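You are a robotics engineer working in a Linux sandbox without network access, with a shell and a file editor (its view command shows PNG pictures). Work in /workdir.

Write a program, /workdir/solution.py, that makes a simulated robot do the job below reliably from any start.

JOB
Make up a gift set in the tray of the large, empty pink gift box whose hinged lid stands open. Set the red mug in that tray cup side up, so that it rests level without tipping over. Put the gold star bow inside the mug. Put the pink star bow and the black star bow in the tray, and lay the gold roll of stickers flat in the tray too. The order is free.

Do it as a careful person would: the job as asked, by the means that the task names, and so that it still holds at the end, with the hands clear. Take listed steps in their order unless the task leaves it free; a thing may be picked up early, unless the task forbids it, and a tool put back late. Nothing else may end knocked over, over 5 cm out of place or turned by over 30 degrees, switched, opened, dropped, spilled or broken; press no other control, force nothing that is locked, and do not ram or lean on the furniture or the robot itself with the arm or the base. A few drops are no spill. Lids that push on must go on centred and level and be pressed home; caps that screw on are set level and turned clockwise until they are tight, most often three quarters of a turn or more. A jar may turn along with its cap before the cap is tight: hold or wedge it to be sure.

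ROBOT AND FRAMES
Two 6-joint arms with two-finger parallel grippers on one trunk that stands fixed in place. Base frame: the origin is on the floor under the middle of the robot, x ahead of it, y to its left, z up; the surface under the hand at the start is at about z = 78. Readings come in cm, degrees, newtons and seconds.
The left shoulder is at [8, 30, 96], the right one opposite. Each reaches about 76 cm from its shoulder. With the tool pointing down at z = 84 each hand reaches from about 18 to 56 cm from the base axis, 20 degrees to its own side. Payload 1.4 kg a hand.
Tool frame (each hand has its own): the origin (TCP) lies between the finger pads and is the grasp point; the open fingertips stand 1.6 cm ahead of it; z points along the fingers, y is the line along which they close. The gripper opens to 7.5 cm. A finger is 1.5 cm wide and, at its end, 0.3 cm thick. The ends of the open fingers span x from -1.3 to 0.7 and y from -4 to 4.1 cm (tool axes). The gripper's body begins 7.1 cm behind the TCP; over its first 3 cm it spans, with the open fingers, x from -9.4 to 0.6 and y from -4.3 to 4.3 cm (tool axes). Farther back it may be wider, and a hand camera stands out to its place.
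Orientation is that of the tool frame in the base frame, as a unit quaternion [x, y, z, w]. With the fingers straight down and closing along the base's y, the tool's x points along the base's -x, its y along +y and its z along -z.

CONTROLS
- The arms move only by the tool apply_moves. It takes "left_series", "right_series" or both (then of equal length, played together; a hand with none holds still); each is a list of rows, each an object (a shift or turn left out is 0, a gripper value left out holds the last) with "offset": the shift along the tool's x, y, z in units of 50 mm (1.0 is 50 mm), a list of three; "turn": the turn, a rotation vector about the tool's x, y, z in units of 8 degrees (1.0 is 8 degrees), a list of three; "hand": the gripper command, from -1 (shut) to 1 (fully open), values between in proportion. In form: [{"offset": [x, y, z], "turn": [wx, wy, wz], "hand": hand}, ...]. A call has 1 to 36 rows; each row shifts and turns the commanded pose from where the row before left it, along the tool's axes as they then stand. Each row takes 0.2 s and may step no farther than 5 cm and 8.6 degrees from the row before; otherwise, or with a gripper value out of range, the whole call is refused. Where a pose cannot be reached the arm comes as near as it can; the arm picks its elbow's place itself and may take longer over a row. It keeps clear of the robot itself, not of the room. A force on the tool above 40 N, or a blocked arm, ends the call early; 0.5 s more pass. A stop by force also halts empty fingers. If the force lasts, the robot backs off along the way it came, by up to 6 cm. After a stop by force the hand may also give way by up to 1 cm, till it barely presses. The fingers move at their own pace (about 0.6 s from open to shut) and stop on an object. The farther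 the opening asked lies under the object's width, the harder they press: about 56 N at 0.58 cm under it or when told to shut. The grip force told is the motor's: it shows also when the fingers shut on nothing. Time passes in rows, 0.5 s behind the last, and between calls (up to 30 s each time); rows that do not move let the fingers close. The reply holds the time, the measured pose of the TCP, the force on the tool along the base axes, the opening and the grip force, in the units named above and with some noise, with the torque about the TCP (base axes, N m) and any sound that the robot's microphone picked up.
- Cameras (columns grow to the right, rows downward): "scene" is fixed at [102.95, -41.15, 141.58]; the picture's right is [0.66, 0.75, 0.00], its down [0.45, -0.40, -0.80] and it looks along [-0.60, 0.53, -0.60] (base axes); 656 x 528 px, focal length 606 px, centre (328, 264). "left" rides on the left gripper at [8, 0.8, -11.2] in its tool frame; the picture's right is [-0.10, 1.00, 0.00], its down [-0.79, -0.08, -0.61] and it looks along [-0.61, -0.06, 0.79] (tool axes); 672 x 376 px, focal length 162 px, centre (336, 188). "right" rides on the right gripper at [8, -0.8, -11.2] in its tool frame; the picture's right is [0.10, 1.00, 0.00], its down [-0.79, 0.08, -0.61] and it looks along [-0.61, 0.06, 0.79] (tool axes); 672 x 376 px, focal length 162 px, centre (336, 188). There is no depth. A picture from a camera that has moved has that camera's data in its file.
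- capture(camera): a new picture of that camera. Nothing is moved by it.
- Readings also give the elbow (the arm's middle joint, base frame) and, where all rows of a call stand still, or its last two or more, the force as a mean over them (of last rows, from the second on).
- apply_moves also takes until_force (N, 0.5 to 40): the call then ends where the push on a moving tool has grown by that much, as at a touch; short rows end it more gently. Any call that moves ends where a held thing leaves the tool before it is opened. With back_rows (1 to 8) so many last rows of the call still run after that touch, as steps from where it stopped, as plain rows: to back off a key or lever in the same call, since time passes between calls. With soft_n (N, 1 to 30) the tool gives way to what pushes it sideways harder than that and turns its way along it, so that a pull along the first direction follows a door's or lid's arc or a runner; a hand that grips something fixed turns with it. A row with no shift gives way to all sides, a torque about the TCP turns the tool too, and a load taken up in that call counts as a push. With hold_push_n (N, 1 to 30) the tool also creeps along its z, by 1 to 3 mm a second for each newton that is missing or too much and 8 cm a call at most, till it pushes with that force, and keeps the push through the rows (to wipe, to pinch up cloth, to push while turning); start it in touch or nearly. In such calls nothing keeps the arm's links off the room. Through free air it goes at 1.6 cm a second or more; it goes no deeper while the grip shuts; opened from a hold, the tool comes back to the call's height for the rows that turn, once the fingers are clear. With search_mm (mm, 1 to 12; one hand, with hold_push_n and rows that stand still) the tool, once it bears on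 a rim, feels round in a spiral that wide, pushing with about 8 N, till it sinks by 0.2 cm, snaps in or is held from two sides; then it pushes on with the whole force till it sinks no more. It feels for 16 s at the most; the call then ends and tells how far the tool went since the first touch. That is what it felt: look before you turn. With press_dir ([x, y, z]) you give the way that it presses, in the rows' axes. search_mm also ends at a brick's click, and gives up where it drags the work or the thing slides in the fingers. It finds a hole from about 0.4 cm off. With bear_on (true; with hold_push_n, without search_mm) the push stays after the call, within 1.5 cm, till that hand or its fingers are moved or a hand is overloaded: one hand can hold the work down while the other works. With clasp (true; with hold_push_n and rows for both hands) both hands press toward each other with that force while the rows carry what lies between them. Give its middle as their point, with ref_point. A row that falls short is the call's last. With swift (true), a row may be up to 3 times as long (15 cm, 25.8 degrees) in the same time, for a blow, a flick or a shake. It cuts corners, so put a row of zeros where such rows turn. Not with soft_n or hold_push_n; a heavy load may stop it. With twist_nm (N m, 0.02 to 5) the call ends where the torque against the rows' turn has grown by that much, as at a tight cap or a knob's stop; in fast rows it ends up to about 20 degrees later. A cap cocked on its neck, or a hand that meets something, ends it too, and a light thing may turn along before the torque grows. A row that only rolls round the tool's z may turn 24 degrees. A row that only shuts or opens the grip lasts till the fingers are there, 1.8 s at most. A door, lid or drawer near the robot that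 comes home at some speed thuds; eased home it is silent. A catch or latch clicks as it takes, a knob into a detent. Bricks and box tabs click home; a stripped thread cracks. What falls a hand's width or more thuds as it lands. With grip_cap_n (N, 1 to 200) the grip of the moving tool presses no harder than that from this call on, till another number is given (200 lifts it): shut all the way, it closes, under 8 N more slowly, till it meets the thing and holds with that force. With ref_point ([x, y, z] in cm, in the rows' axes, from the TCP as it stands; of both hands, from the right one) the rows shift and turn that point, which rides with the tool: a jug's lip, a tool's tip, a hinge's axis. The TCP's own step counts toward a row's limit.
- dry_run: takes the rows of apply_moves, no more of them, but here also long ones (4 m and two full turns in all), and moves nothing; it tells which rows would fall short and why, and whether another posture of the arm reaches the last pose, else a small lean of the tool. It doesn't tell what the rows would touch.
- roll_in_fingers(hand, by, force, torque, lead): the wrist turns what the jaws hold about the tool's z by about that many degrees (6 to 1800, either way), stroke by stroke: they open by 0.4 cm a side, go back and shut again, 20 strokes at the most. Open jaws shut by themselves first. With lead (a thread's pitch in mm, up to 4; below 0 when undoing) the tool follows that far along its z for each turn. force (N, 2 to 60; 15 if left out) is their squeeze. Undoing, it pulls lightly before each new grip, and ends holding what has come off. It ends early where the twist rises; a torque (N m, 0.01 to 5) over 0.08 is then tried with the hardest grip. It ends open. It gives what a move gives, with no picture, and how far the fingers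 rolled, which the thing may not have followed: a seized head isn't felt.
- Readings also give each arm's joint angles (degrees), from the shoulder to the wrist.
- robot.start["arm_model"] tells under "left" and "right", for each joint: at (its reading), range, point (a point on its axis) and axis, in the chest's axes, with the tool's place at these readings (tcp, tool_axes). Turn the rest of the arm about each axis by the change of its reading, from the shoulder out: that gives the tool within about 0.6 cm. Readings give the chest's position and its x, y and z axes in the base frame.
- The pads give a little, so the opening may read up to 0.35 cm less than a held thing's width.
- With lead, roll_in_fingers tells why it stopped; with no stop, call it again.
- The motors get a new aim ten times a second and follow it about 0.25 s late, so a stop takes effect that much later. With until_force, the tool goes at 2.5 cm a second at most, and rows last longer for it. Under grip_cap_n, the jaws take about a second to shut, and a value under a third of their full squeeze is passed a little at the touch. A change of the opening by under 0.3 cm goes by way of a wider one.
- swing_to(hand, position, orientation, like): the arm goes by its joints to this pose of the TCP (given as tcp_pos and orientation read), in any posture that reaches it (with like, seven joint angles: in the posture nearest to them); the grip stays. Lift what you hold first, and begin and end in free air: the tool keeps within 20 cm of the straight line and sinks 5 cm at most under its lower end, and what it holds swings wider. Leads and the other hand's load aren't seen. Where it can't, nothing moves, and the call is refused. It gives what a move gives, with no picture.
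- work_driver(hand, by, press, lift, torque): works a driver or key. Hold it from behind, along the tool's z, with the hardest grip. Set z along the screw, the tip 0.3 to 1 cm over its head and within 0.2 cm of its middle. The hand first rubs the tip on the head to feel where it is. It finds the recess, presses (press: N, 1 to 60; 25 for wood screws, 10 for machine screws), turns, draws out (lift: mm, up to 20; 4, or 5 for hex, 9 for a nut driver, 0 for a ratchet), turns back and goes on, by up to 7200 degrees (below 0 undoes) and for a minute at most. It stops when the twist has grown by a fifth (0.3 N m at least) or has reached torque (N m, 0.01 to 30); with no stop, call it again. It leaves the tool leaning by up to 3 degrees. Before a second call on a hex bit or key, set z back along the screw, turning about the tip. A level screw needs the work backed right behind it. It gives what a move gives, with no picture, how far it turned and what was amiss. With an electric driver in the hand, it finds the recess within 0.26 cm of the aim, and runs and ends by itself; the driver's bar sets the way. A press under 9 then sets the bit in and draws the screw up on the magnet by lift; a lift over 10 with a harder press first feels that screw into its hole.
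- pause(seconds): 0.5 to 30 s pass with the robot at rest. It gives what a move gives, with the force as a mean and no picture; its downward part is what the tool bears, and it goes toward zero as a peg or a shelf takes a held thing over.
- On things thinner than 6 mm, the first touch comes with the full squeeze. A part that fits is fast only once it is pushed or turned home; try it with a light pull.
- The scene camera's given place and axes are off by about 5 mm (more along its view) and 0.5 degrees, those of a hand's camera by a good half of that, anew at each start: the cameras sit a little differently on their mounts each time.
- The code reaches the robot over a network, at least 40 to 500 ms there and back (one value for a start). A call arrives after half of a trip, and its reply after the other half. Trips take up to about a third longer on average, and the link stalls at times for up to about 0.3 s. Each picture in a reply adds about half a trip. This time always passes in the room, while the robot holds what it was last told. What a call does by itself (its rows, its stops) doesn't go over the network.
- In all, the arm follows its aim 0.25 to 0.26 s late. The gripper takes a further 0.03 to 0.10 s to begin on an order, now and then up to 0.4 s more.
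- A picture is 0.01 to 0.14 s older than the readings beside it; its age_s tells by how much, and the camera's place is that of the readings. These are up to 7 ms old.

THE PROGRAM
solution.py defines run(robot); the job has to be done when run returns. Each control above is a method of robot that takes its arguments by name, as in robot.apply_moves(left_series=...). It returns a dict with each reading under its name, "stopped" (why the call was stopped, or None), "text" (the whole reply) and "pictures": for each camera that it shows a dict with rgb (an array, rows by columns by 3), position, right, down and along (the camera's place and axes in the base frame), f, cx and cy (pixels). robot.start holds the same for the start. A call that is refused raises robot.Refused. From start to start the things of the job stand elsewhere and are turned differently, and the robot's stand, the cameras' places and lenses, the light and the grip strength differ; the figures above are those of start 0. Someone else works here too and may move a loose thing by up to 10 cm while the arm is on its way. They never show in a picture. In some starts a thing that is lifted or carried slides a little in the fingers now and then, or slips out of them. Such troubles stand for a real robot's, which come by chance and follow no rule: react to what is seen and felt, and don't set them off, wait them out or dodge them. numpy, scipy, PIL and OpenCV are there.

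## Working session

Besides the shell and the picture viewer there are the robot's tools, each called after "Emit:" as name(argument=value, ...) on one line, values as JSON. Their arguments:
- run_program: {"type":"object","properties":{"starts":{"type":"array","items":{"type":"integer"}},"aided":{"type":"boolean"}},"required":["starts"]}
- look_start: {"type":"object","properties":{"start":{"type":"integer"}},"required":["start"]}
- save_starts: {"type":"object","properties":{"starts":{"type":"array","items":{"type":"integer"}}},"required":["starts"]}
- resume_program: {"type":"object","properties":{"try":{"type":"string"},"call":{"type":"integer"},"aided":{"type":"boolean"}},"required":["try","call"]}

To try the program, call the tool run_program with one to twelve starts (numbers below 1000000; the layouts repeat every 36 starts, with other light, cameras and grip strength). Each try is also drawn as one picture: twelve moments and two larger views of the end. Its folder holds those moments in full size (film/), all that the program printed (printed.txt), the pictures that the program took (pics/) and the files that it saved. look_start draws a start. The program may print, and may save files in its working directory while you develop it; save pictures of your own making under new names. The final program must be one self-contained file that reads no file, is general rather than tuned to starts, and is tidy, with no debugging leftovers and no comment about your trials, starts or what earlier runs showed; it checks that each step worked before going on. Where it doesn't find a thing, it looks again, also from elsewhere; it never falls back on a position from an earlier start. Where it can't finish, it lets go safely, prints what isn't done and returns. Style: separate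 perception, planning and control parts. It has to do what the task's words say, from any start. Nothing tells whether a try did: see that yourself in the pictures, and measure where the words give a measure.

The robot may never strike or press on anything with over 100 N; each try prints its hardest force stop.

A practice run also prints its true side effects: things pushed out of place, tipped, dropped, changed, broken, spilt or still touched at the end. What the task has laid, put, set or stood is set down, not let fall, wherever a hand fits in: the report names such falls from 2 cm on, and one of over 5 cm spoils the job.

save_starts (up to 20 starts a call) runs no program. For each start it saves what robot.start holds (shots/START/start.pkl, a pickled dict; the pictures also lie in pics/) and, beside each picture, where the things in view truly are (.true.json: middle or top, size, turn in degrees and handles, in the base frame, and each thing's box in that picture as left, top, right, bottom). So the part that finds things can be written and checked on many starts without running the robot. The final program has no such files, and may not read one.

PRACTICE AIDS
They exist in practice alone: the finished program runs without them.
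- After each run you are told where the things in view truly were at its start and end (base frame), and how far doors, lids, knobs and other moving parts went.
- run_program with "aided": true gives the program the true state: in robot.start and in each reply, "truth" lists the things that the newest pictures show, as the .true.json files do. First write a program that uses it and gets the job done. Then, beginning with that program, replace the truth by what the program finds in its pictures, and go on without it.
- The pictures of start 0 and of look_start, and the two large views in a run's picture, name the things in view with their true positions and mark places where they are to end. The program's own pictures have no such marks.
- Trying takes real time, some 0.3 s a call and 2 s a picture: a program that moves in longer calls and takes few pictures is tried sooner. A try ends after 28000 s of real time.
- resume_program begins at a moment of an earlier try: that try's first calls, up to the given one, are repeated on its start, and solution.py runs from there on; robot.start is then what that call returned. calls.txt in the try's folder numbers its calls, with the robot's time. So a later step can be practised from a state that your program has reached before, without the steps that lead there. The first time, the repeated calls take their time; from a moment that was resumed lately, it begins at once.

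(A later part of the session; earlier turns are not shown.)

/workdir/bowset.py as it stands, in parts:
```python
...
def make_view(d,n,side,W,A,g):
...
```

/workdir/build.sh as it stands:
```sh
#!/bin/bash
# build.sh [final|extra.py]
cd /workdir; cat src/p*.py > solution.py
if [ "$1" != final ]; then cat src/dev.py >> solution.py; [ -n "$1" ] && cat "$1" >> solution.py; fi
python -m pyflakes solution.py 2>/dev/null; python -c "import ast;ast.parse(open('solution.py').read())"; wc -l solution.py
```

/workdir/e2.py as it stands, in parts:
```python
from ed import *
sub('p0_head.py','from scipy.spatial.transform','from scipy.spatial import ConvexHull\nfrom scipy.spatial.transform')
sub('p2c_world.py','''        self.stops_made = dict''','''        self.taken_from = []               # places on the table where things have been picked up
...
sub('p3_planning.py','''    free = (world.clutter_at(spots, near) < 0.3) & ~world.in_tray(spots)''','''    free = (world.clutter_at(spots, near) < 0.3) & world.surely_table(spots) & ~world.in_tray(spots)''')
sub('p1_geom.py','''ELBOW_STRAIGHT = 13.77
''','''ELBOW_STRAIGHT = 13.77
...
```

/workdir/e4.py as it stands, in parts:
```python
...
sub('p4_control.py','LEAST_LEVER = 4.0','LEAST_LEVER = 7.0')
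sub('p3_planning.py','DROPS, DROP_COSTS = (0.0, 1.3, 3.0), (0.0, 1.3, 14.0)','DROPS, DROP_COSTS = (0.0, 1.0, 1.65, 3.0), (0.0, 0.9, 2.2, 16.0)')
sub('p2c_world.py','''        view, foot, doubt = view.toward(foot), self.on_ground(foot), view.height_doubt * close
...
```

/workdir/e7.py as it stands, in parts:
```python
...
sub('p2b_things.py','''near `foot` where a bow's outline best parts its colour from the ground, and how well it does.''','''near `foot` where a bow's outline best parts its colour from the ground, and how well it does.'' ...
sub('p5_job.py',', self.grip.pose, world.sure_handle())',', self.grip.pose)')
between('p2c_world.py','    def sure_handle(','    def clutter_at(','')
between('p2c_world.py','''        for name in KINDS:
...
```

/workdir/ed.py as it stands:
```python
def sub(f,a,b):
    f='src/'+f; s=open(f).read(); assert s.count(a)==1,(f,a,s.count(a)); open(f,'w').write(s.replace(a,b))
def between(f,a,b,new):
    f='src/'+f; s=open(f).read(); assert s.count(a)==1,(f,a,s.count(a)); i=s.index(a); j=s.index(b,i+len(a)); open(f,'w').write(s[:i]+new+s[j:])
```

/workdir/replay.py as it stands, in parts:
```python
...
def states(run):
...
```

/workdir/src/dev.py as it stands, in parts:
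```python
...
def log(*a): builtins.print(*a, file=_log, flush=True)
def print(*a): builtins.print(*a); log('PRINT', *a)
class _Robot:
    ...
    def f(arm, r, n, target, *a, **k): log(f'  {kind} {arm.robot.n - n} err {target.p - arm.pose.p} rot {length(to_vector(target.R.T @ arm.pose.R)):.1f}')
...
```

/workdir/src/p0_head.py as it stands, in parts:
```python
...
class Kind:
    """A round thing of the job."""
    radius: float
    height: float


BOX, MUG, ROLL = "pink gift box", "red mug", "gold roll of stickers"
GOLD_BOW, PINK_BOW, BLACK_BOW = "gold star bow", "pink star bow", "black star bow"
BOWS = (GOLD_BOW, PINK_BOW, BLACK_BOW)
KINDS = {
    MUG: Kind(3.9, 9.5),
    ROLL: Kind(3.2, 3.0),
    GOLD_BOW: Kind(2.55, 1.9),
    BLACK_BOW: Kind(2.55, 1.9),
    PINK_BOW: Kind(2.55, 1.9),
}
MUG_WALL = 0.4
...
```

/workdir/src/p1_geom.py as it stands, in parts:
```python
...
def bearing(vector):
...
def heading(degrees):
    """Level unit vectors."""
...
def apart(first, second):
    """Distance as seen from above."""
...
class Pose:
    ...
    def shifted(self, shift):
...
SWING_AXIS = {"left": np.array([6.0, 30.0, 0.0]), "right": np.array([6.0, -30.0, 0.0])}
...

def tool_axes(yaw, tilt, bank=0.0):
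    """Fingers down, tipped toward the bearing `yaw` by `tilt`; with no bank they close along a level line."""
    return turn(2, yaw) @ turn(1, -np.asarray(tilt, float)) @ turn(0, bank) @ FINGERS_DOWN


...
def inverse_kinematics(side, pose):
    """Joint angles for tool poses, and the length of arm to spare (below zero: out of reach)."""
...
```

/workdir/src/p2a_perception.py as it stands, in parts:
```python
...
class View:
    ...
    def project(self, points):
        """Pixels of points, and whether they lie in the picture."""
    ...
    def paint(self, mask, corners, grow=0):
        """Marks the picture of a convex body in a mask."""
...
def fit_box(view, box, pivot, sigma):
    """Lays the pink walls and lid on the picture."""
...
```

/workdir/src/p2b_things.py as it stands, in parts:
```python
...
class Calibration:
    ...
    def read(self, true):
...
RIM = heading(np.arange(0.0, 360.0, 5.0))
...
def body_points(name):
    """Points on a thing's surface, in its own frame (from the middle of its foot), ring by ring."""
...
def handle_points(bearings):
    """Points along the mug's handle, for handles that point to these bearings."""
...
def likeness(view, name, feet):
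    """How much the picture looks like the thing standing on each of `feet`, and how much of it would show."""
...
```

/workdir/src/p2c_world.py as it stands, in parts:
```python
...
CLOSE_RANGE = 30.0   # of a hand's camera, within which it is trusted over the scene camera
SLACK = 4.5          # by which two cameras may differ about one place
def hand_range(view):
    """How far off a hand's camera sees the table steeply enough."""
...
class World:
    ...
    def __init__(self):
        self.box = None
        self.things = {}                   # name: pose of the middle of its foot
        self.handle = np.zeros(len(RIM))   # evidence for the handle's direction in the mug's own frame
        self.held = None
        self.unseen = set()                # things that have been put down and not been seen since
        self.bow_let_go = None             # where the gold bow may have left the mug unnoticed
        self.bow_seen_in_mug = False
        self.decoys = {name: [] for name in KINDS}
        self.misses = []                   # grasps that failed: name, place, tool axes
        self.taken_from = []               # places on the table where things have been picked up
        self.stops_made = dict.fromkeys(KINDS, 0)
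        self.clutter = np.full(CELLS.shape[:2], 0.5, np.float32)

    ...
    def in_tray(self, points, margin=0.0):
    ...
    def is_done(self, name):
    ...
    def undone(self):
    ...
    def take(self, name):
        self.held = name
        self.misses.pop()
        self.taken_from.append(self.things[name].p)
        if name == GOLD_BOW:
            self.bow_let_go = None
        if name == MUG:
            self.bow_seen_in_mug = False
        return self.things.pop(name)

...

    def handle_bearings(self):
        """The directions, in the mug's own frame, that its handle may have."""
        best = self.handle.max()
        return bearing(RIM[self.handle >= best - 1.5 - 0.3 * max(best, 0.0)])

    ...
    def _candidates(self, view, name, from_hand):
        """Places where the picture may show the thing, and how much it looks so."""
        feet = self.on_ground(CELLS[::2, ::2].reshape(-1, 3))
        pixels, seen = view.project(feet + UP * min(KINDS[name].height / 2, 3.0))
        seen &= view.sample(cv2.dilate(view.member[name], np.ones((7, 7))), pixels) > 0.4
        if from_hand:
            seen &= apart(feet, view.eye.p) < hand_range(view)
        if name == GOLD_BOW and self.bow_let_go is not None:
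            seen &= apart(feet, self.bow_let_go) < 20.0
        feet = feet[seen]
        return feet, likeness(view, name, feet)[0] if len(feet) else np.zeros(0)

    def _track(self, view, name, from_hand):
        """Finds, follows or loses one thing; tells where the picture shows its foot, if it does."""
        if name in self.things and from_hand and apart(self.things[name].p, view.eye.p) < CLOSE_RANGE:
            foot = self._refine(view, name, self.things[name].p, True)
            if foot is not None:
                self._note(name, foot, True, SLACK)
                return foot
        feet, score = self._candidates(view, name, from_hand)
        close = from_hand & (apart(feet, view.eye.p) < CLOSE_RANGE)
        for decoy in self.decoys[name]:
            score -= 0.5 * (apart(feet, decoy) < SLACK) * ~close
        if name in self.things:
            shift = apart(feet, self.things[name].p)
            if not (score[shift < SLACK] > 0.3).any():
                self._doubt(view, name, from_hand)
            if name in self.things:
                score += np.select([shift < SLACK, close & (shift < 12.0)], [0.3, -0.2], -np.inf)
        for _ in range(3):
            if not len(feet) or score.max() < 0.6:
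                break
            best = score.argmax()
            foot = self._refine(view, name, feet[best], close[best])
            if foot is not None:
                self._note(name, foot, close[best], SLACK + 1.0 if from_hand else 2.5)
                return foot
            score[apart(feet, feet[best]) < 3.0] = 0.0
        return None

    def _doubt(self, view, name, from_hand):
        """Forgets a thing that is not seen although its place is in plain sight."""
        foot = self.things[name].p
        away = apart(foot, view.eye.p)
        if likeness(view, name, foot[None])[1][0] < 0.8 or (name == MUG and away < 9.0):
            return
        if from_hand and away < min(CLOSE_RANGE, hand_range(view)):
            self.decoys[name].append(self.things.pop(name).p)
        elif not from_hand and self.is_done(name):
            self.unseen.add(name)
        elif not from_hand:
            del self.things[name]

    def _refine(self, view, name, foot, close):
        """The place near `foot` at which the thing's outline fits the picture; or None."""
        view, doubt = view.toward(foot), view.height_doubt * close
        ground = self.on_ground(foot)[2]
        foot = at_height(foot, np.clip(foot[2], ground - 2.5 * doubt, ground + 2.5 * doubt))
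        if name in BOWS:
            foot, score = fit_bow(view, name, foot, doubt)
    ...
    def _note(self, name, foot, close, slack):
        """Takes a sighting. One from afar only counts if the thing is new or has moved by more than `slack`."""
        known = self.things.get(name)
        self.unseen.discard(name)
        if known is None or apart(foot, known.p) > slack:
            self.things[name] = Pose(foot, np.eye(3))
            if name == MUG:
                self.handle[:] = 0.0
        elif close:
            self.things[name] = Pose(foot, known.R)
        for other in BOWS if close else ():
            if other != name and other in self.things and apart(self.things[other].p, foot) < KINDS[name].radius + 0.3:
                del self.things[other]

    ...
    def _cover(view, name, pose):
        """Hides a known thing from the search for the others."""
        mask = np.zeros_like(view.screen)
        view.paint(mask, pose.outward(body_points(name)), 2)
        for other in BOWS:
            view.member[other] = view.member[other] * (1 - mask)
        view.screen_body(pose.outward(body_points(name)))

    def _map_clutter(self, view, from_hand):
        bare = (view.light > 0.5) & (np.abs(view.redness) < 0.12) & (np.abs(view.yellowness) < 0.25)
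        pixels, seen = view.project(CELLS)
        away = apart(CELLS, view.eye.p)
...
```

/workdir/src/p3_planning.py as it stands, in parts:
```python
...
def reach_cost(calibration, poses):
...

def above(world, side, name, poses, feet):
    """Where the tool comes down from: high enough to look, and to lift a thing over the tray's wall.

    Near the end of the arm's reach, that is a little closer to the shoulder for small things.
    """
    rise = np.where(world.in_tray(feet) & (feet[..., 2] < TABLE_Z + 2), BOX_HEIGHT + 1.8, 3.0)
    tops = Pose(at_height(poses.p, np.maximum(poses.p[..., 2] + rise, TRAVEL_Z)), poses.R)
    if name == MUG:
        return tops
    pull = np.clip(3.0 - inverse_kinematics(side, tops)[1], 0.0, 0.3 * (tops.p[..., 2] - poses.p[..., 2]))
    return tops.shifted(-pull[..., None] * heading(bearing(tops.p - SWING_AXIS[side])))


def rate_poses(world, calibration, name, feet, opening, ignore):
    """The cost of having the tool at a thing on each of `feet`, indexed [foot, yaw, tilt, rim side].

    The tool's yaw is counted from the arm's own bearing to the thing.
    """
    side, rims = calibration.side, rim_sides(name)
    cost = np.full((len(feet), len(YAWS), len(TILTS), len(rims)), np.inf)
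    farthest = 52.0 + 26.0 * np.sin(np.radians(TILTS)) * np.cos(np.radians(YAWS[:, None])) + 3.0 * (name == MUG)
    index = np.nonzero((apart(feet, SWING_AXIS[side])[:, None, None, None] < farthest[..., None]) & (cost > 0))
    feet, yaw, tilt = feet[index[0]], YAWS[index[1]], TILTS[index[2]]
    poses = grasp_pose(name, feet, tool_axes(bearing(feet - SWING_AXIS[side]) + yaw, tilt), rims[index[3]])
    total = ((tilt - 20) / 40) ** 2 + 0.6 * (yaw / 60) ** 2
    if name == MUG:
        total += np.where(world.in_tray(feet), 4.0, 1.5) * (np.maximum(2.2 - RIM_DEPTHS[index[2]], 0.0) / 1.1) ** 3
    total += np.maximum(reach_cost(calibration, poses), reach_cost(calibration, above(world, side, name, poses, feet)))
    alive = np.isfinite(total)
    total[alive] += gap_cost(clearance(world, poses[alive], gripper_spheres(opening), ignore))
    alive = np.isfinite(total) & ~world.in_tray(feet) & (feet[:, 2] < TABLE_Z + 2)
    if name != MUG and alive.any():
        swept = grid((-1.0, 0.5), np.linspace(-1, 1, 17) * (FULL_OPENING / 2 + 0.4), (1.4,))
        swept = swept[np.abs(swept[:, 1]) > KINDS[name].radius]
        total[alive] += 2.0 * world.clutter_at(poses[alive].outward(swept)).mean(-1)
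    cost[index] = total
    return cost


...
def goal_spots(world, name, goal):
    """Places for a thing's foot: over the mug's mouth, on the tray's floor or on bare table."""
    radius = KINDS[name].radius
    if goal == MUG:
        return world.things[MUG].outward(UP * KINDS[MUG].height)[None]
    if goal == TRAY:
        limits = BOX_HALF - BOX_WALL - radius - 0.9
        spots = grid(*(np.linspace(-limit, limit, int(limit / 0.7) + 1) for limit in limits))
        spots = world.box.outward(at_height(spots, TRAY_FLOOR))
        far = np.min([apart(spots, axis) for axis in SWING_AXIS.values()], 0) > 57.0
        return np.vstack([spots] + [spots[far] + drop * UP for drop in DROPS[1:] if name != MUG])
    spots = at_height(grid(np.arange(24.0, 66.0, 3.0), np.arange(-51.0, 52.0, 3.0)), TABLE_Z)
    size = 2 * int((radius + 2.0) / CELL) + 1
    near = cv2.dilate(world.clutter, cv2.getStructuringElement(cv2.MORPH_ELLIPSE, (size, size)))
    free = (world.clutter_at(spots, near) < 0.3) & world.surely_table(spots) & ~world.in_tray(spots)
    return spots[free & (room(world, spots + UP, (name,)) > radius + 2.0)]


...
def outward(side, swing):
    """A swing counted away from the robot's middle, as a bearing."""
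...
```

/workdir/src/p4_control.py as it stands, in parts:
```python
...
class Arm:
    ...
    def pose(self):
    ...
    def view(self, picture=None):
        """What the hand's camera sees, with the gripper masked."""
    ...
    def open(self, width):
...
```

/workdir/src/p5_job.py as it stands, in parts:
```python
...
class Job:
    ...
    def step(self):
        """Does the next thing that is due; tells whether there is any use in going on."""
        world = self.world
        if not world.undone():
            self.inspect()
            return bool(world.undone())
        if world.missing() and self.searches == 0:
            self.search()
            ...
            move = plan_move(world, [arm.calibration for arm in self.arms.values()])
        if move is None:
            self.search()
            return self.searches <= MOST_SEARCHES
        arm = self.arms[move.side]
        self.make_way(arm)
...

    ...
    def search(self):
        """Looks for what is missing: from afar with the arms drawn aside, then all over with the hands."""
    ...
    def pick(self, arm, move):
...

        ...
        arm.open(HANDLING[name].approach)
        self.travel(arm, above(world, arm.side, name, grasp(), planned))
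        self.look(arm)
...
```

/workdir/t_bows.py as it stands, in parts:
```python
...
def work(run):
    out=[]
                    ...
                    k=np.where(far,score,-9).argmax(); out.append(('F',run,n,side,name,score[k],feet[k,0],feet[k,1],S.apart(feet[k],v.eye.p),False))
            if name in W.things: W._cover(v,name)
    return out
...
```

View /workdir/v/a.png

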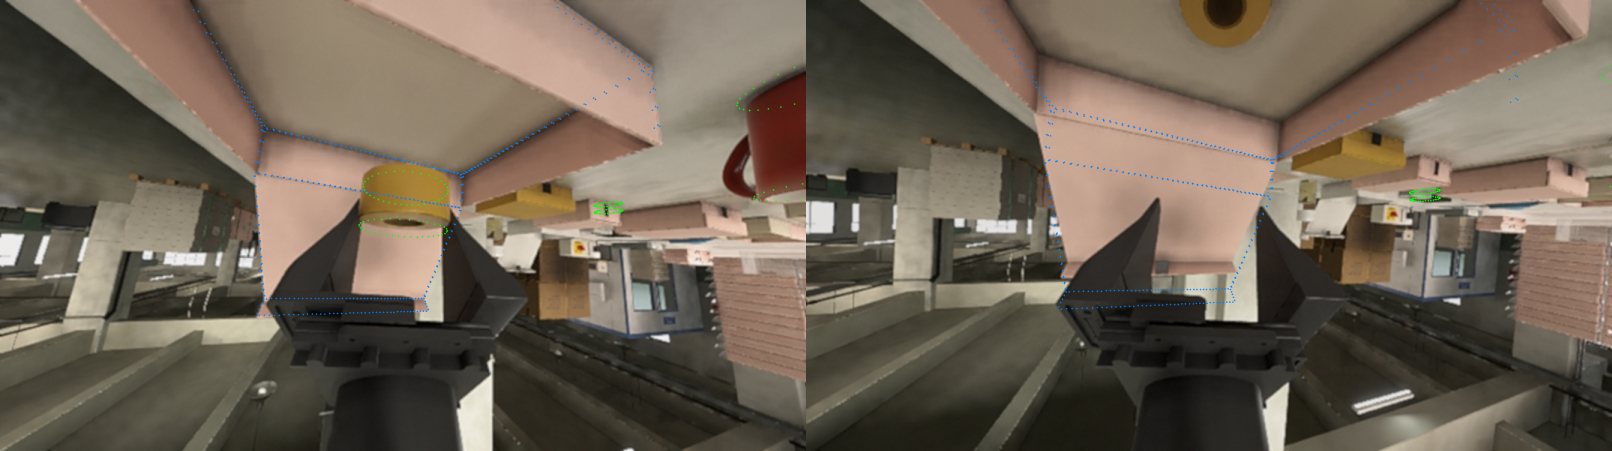

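```bash
cd /workdir && cat > t_false.py <<'E'
from bowset import *
from multiprocessing import Pool
def work(run):
    out=[]; d,st=states(run); log=open(d+'/log.txt').read()
    for n,side in re.findall(r'LOOK \[(\d+)\] (left|right) False',log):
        n=int(n)
        if n==0: continue
        _,e,(W,A,g)=at(run,n); _,_,(W0,A0,_)=at(run,n,False); a=A[side]
        if not a.calibration.known or W.box is None: continue
        v=make_view(d,n,side,W,A,g); f=S.fit_box(v,W.box,a.pose.p,(3,3,3,1.5,1.5,1.5))
        if f.share>.65 and f.count>70:
            out.append(f"{run} {n} {side} {f.motion.round(1)} {f.share:.2f} {f.count} spare {S.inverse_kinematics(side,a.read)[1]:.1f} crept {(a.read.p-A0[side].read.p).round(2)} held {W.held}")
    return out
if __name__=='__main__':
    runs=[r.split('/')[1] for p in sys.argv[1:] for r in sorted(glob.glob(f'runs/{p}*')) if os.path.exists(r+'/states.pkl')]
    for o in sum(Pool(2).map(work,runs,1),[]): print(o)
E
time python t_false.py 025 026 027 028 029 030 031 032
```

```text
027_start147 56 left [ 0.4  0.5 -0.3 -0.3 -0.1  0.1] 0.65 114 spare 3.4 crept [ 0.05 -0.01 -0.02] held gold star bow
028_start188 140 right [-0.7  3.3  0.2 -1.2 -0.1 -1.7] 0.85 150 spare 0.3 crept [-0.03 -0.05 -0.4 ] held None
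031_start142 168 right [-1.1  0.7  7.6  0.7 -4.9 -1. ] 0.95 145 spare 0.6 crept [-0.09  0.02 -0.41] held red mug
032_start202 66 right [-1.4  5.  -0.4 -1.7 -0.3 -3.7] 0.90 191 spare 0.2 crept [ 0.07  0.12 -0.16] held None
032_start202 95 left [ 1.7  0.8  0.4 -0.4  0.6  0.3] 0.79 71 spare 3.4 crept [-0.02  0.03 -0.01] held None
real	0m46.959s
user	1m24.194s
sys	0m3.540s
```

```bash
cd /workdir && grep -n "above(" src/*.py && python - <<'E'
from ed import sub
sub('p0_head.py','''    radius: float
    height: float
''','''    radius: float
    height: float
    reach: float   # from a shoulder, beyond which no hand could take it off the table
''')
sub('p0_head.py','''    MUG: Kind(3.9, 9.5),
    ROLL: Kind(3.2, 3.0),
    GOLD_BOW: Kind(2.55, 1.9),
    BLACK_BOW: Kind(2.55, 1.9),
    PINK_BOW: Kind(2.55, 1.9),
''','''    MUG: Kind(3.9, 9.5, 78.0),
    ROLL: Kind(3.2, 3.0, 72.0),
    GOLD_BOW: Kind(2.55, 1.9, 71.0),
    BLACK_BOW: Kind(2.55, 1.9, 71.0),
    PINK_BOW: Kind(2.55, 1.9, 71.0),
''')
sub('p1_geom.py','''def tool_axes(yaw''','''def from_shoulders(points):
    """Distance from the nearer arm's swing axis."""
    return np.min([apart(points, axis) for axis in SWING_AXIS.values()], 0)


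def tool_axes(yaw''')
sub('p3_planning.py','''        far = np.min([apart(spots, axis) for axis in SWING_AXIS.values()], 0) > 57.0
''','''        far = from_shoulders(spots) > 57.0
''')
sub('p3_planning.py','def above(world, side, name, poses, feet):','def above(world, calibration, name, poses, feet):')
sub('p3_planning.py','''    pull = np.clip(3.0 - inverse_kinematics(side, tops)[1], 0.0, 0.3 * (tops.p[..., 2] - poses.p[..., 2]))
    return tops.shifted(-pull[..., None] * heading(bearing(tops.p - SWING_AXIS[side])))
''','''    joints, spare = inverse_kinematics(calibration.side, calibration.read(tops))
    pull = np.clip(3.0 - spare, 0.0, 0.3 * (tops.p[..., 2] - poses.p[..., 2]))
    return tops.shifted(-pull[..., None] * heading(joints[..., 0]))
''')
sub('p3_planning.py','''    total += np.maximum(reach_cost(calibration, poses), reach_cost(calibration, above(world, side, name, poses, feet)))
''','''    tops = above(world, calibration, name, poses, feet)
    total += np.maximum(reach_cost(calibration, poses), reach_cost(calibration, tops))
''')
s=open('src/p5_job.py').read().replace('above(world, arm.side,','above(world, arm.calibration,'); open('src/p5_job.py','w').write(s)
sub('p5_job.py','''        if move is None:
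            self.search()
''','''        if move is None:
            world.drop_look_alikes()
            self.search()
''')
sub('p2c_world.py','''    def handle_bearings(self):''','''    def drop_look_alikes(self):
        """Stops believing in the bows that are left over when no hand can get at them."""
        for name in self.undone():
            if name in BOWS and name in self.things and MUG in self.things:
                self.decoys[name].append(self.things.pop(name).p)

    def handle_bearings(self):''')
sub('p2c_world.py','''        if from_hand:
            seen &= apart(feet, view.eye.p) < hand_range(view)
        if name == GOLD''','''        seen &= self.in_tray(feet) | (from_shoulders(feet) < KINDS[name].reach)
        if from_hand:
            seen &= apart(feet, view.eye.p) < hand_range(view)
        if name == GOLD''')
sub('p2c_world.py','''        """Forgets a thing that is not seen although its place is in plain sight."""
        foot = self.things[name].p
        away = apart(foot, view.eye.p)
        if likeness(view, name, foot[None])[1][0] < 0.8 or (name == MUG and away < 9.0):
            return
        if from_hand and away < min(CLOSE_RANGE, hand_range(view)):
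            self.decoys[name].append(self.things.pop(name).p)
        elif not from_hand and self.is_done(name):
            self.unseen.add(name)
        elif not from_hand:
            del self.things[name]
''','''        """Forgets a thing that is not seen although its place is in plain sight.

        For a thing in the tray that takes a second look, close and well placed.
        """
        foot = self.things[name].p
        away = apart(foot, view.eye.p)
        if from_hand and not (9.0 * (name == MUG) < away < min(CLOSE_RANGE, hand_range(view))):
            return
        if likeness(view, name, foot[None])[1][0] < 0.8 or view.project(foot + SLACK * RIM)[1].mean() < 0.8:
            return
        if not self.is_done(name):
            del self.things[name]
            self.decoys[name] += [foot] * from_hand
        elif name in self.unseen and from_hand and view.height_doubt < 0.5:
            del self.things[name]
        else:
            self.unseen.add(name)
''')
sub('p2c_world.py','''        view.paint(mask, pose.outward(body_points(name)), 2)
        for other in BOWS:
''','''        view.paint(mask, pose.outward(body_points(name)), 2)
        if name == MUG:
            handle = np.zeros_like(mask)
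            view.paint(handle, pose.outward(handle_points(bearing(RIM[::6])).reshape(-1, 3)), 4)
            handle *= (1 - mask) * cv2.dilate(np.float32(view.member[MUG] > 0.5), np.ones((5, 5)))
            mask, view.blocked = mask + handle, np.maximum(view.blocked, handle)
        for other in BOWS:
''')
s=open('t_bows.py').read().replace("W._cover(v,name)","W._cover(v,name,W.things[name])"); open('t_bows.py','w').write(s)
E
./build.sh; cat load.py; time python t_bows.py 028 032
```

```text
src/p3_planning.py:168:def above(world, side, name, poses, feet):
src/p3_planning.py:195:    total += np.maximum(reach_cost(calibration, poses), reach_cost(calibration, above(world, side, name, poses, feet)))
src/p5_job.py:195:        self.travel(arm, above(world, arm.side, name, grasp(), planned))
src/p5_job.py:197:        top = above(world, arm.side, name, grasp(), planned)
src/p5_job.py:242:            self.travel(arm, above(world, arm.side, name, pose, spot))
src/p5_job.py:255:        top = above(world, arm.side, name, pose, spot)
2191 solution.py
import glob,sys
def load(upto=9):
    g={'__name__':'sol'}
    import types; m=types.ModuleType('sol'); sys.modules['sol']=m
    for f in sorted(glob.glob('/workdir/src/p*.py')):
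        if int(f.split('/')[-1][1])<=upto: exec(compile(open(f).read(),f,'exec'),m.__dict__)
    return m
gold star bow scene 23 T pct [0.69 0.81 0.85] F>.6 3 F>.45 3
   worstT 032_start250,0,g,37.4,24.9(0.63) 028_start184,0,g,64.5,3.2(0.76) 032_start201,0,g,48.1,38.4(0.81) 032_start202,0,g,47.7,28.4(0.83) 028_start147,0,g,49.1,19.9(0.83)
   worstF 032_start202,75,g,71.0,-14.0(0.69) 032_start202,70,g,71.0,-14.0(0.68) 032_start202,67,g,71.0,-14.0(0.68) 028_start142,0,g,33.0,-30.0(0.39)
gold star bow hand 44 T pct [0.53 0.76 0.87] F>.6 2 F>.45 4
   worstT 028_start147,13,g,49.1,19.9(0.31) 028_start147,15,g,42.9,22.3(0.57) 032_start204,8,g,43.4,42.1(0.68) 028_start142,16,g,34.3,27.7(0.72) 028_start184,14,g,64.5,3.2(0.75)
   worstF 028_start184,173,g,58.0,-59.0(0.94) 032_start202,92,g,71.0,-16.0(0.79) 028_start81,130,g,71.0,-28.0(0.57) 028_start188,85,g,71.0,14.0(0.45)
pink star bow scene 108 T pct [0.61 0.8  0.91] F>.6 1 F>.45 2
   worstT 032_start203,169,p,60.8,-9.6(0.54) 032_start203,134,p,60.8,-9.6(0.57) 032_start203,103,p,60.8,-9.6(0.60) 028_start142,110,p,64.2,-11.1(0.65) 032_start142,179,p,64.5,-11.1(0.66)
   worstF 032_start142,40,p,67.0,53.0(0.64) 028_start142,48,p,67.0,53.0(0.57) 028_start186,142,p,69.0,61.0(0.41) 028_start186,137,p,69.0,61.0(0.41)
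pink star bow hand 108 T pct [0.62 0.75 0.87] F>.6 0 F>.45 5
   worstT 028_start81,130,p,72.9,-20.3(0.34) 032_start204,16,p,42.0,23.0(0.59) 028_start142,22,p,28.9,10.6(0.61) 032_start250,75,p,27.3,10.5(0.67) 028_start184,173,p,50.0,-68.1(0.67)
   worstF 028_start186,95,p,78.0,-28.0(0.54) 032_start203,17,p,67.0,63.0(0.52) 028_start188,215,p,73.0,1.0(0.51) 028_start188,148,p,63.0,71.0(0.50)
black star bow scene 113 T pct [0.74 0.81 0.95] F>.6 19 F>.45 54
   worstT 028_start186,68,b,23.3,25.4(0.38) 028_start147,112,b,37.4,20.1(0.71) 028_start147,81,b,37.4,20.1(0.74) 032_start201,107,b,33.5,11.4(0.75) 032_start201,134,b,68.4,-20.1(0.76)
   worstF 028_start188,231,b,13.0,55.0(0.69) 028_start188,228,b,13.0,55.0(0.68) 032_start202,119,b,19.0,43.0(0.67) 032_start203,13,b,17.0,25.0(0.66)
black star bow hand 99 T pct [0.7  0.81 0.97] F>.6 3 F>.45 20
   worstT 032_start203,133,b,35.5,9.3(0.66) 032_start202,127,b,42.4,20.2(0.69) 032_start203,190,b,61.9,-18.3(0.70) 028_start147,23,b,37.4,20.1(0.72) 032_start235,28,b,50.6,1.6(0.73)
   worstF 028_start186,141,b,18.0,38.0(0.72) 032_start142,84,b,29.0,9.0(0.64) 032_start142,79,b,29.0,9.0(0.61) 028_start186,176,b,19.0,31.0(0.60)
real	2m20.816s
user	4m19.868s
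sys	0m3.100s
```

```bash
cd /workdir && cat crop.py | head -30; python crop.py 028_start184,173,g,58.0,-59.0 028_start184,173,p,50.0,-68.1 028_start188,231,b,13.0,55.0 032_start202,119,b,19.0,43.0 032_start203,13,b,17.0,25.0 028_start186,141,b,18.0,38.0 032_start142,84,b,29.0,9.0 032_start142,40,p,67.0,53.0 028_start186,68,b,23.3,25.4
```

```text
from replay import *
import cv2,sys
def view_at(run,n,after=False):
    d,e,(W,A,g)=at(run,n,after=after); side=e[1]
    W2,A2,g2=build(e[3])
    pic=picture(d,n,side); v=S.View(pic)
    if side=='scene':
        for s,a in A.items(): v.block_arm(s,a.pose,a.opening)
    else:
        arm=A2[side]; v.eye=arm.pose@arm.calibration.mount; v.block_gripper(arm.pose,arm.opening,2)
        if g2 is not None: v.paint(v.blocked,(arm.pose@g2).outward(S.body_points(W.held)),6)
    return pic,v,W,e
if __name__=='__main__':
    ims=[]
    for spec in sys.argv[1:]:
        run,n,name,x,y=spec.split(','); name={'g':S.GOLD_BOW,'b':S.BLACK_BOW,'p':S.PINK_BOW,'m':S.MUG,'r':S.ROLL}[name]
        pic,v,W,e=view_at(run,int(n)); v.screen_slabs(W.slabs())
        k=W.on_ground(np.array([float(x),float(y),0]))
        feet=k+S.at_height(S.grid(np.arange(-2,2.1,1),np.arange(-2,2.1,1)),0)
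        if len(sys.argv)<8: print(spec,'eye',v.eye.p,S.likeness(v,name,k[None]),S.likeness(v,name,feet)[0].max())
        px=v.project(k)[0].astype(int); r=50
        m=(np.dstack([v.member[name],v.member[name],np.maximum(v.member[name],v.blocked*.6)])*255).astype(np.uint8)
        im=np.vstack([cv2.copyMakeBorder(x,r,r,r,r,0)[px[1]:px[1]+2*r,px[0]:px[0]+2*r] for x in (pic['rgb'],m)])
        ims.append(cv2.resize(im,None,fx=1.5,fy=1.5,interpolation=cv2.INTER_CUBIC))
    ims+=[ims[0]*0]*(-len(ims)%8 if len(ims)>8 else 0); Image.fromarray(np.vstack([np.hstack(ims[i:i+8]) for i in range(0,len(ims),8)])).save('v/a.png')
```

View /workdir/v/a.png

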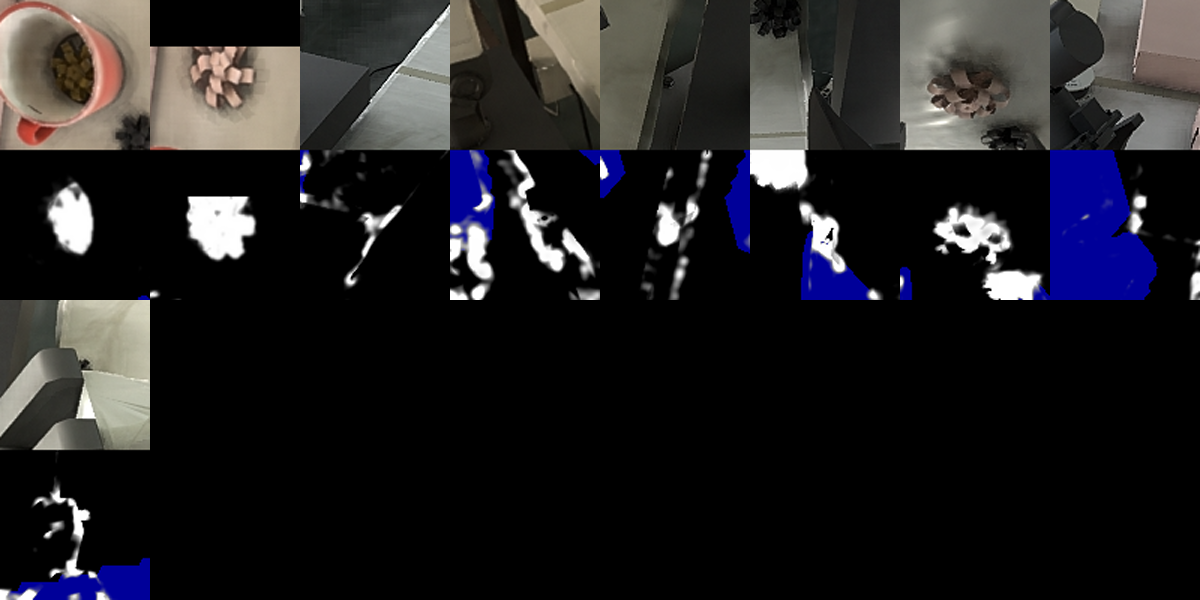

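```bash
cd /workdir && python - <<'E'
from ed import sub
sub('p2c_world.py','''        self.bow_let_go = None             # where''','''        self.faint = set()                 # bows that have only been made out dimly, from afar
        self.bow_let_go = None             # where''')
sub('p2c_world.py','''        if name in self.things:
            shift = apart(feet, self.things[name].p)
''','''        if name in self.faint and (name not in self.things or (score > 0.75).any()):
            self.faint.remove(name)
            self.things.pop(name, None)
        if name in self.things:
            shift = apart(feet, self.things[name].p)
''')
sub('p2c_world.py','''            if foot is not None:
                self._note(name, foot, close[best], SLACK + 1.0 if from_hand else 2.5)
''','''            if foot is not None:
                if name in BOWS and name not in self.things and score[best] < 0.7:
                    self.faint.add(name)
                self._note(name, foot, close[best], SLACK + 1.0 if from_hand else 2.5)
''')
sub('p2c_world.py','''        self.unseen.discard(name)
        if known is None''','''        self.unseen.discard(name)
        if close:
            self.faint.discard(name)
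        if known is None''')
sub('p2c_world.py','''        self.misses.pop()
''','''        self.misses.pop()
        self.faint.discard(name)
''')
E
./build.sh
```

```text
2200 solution.py
```

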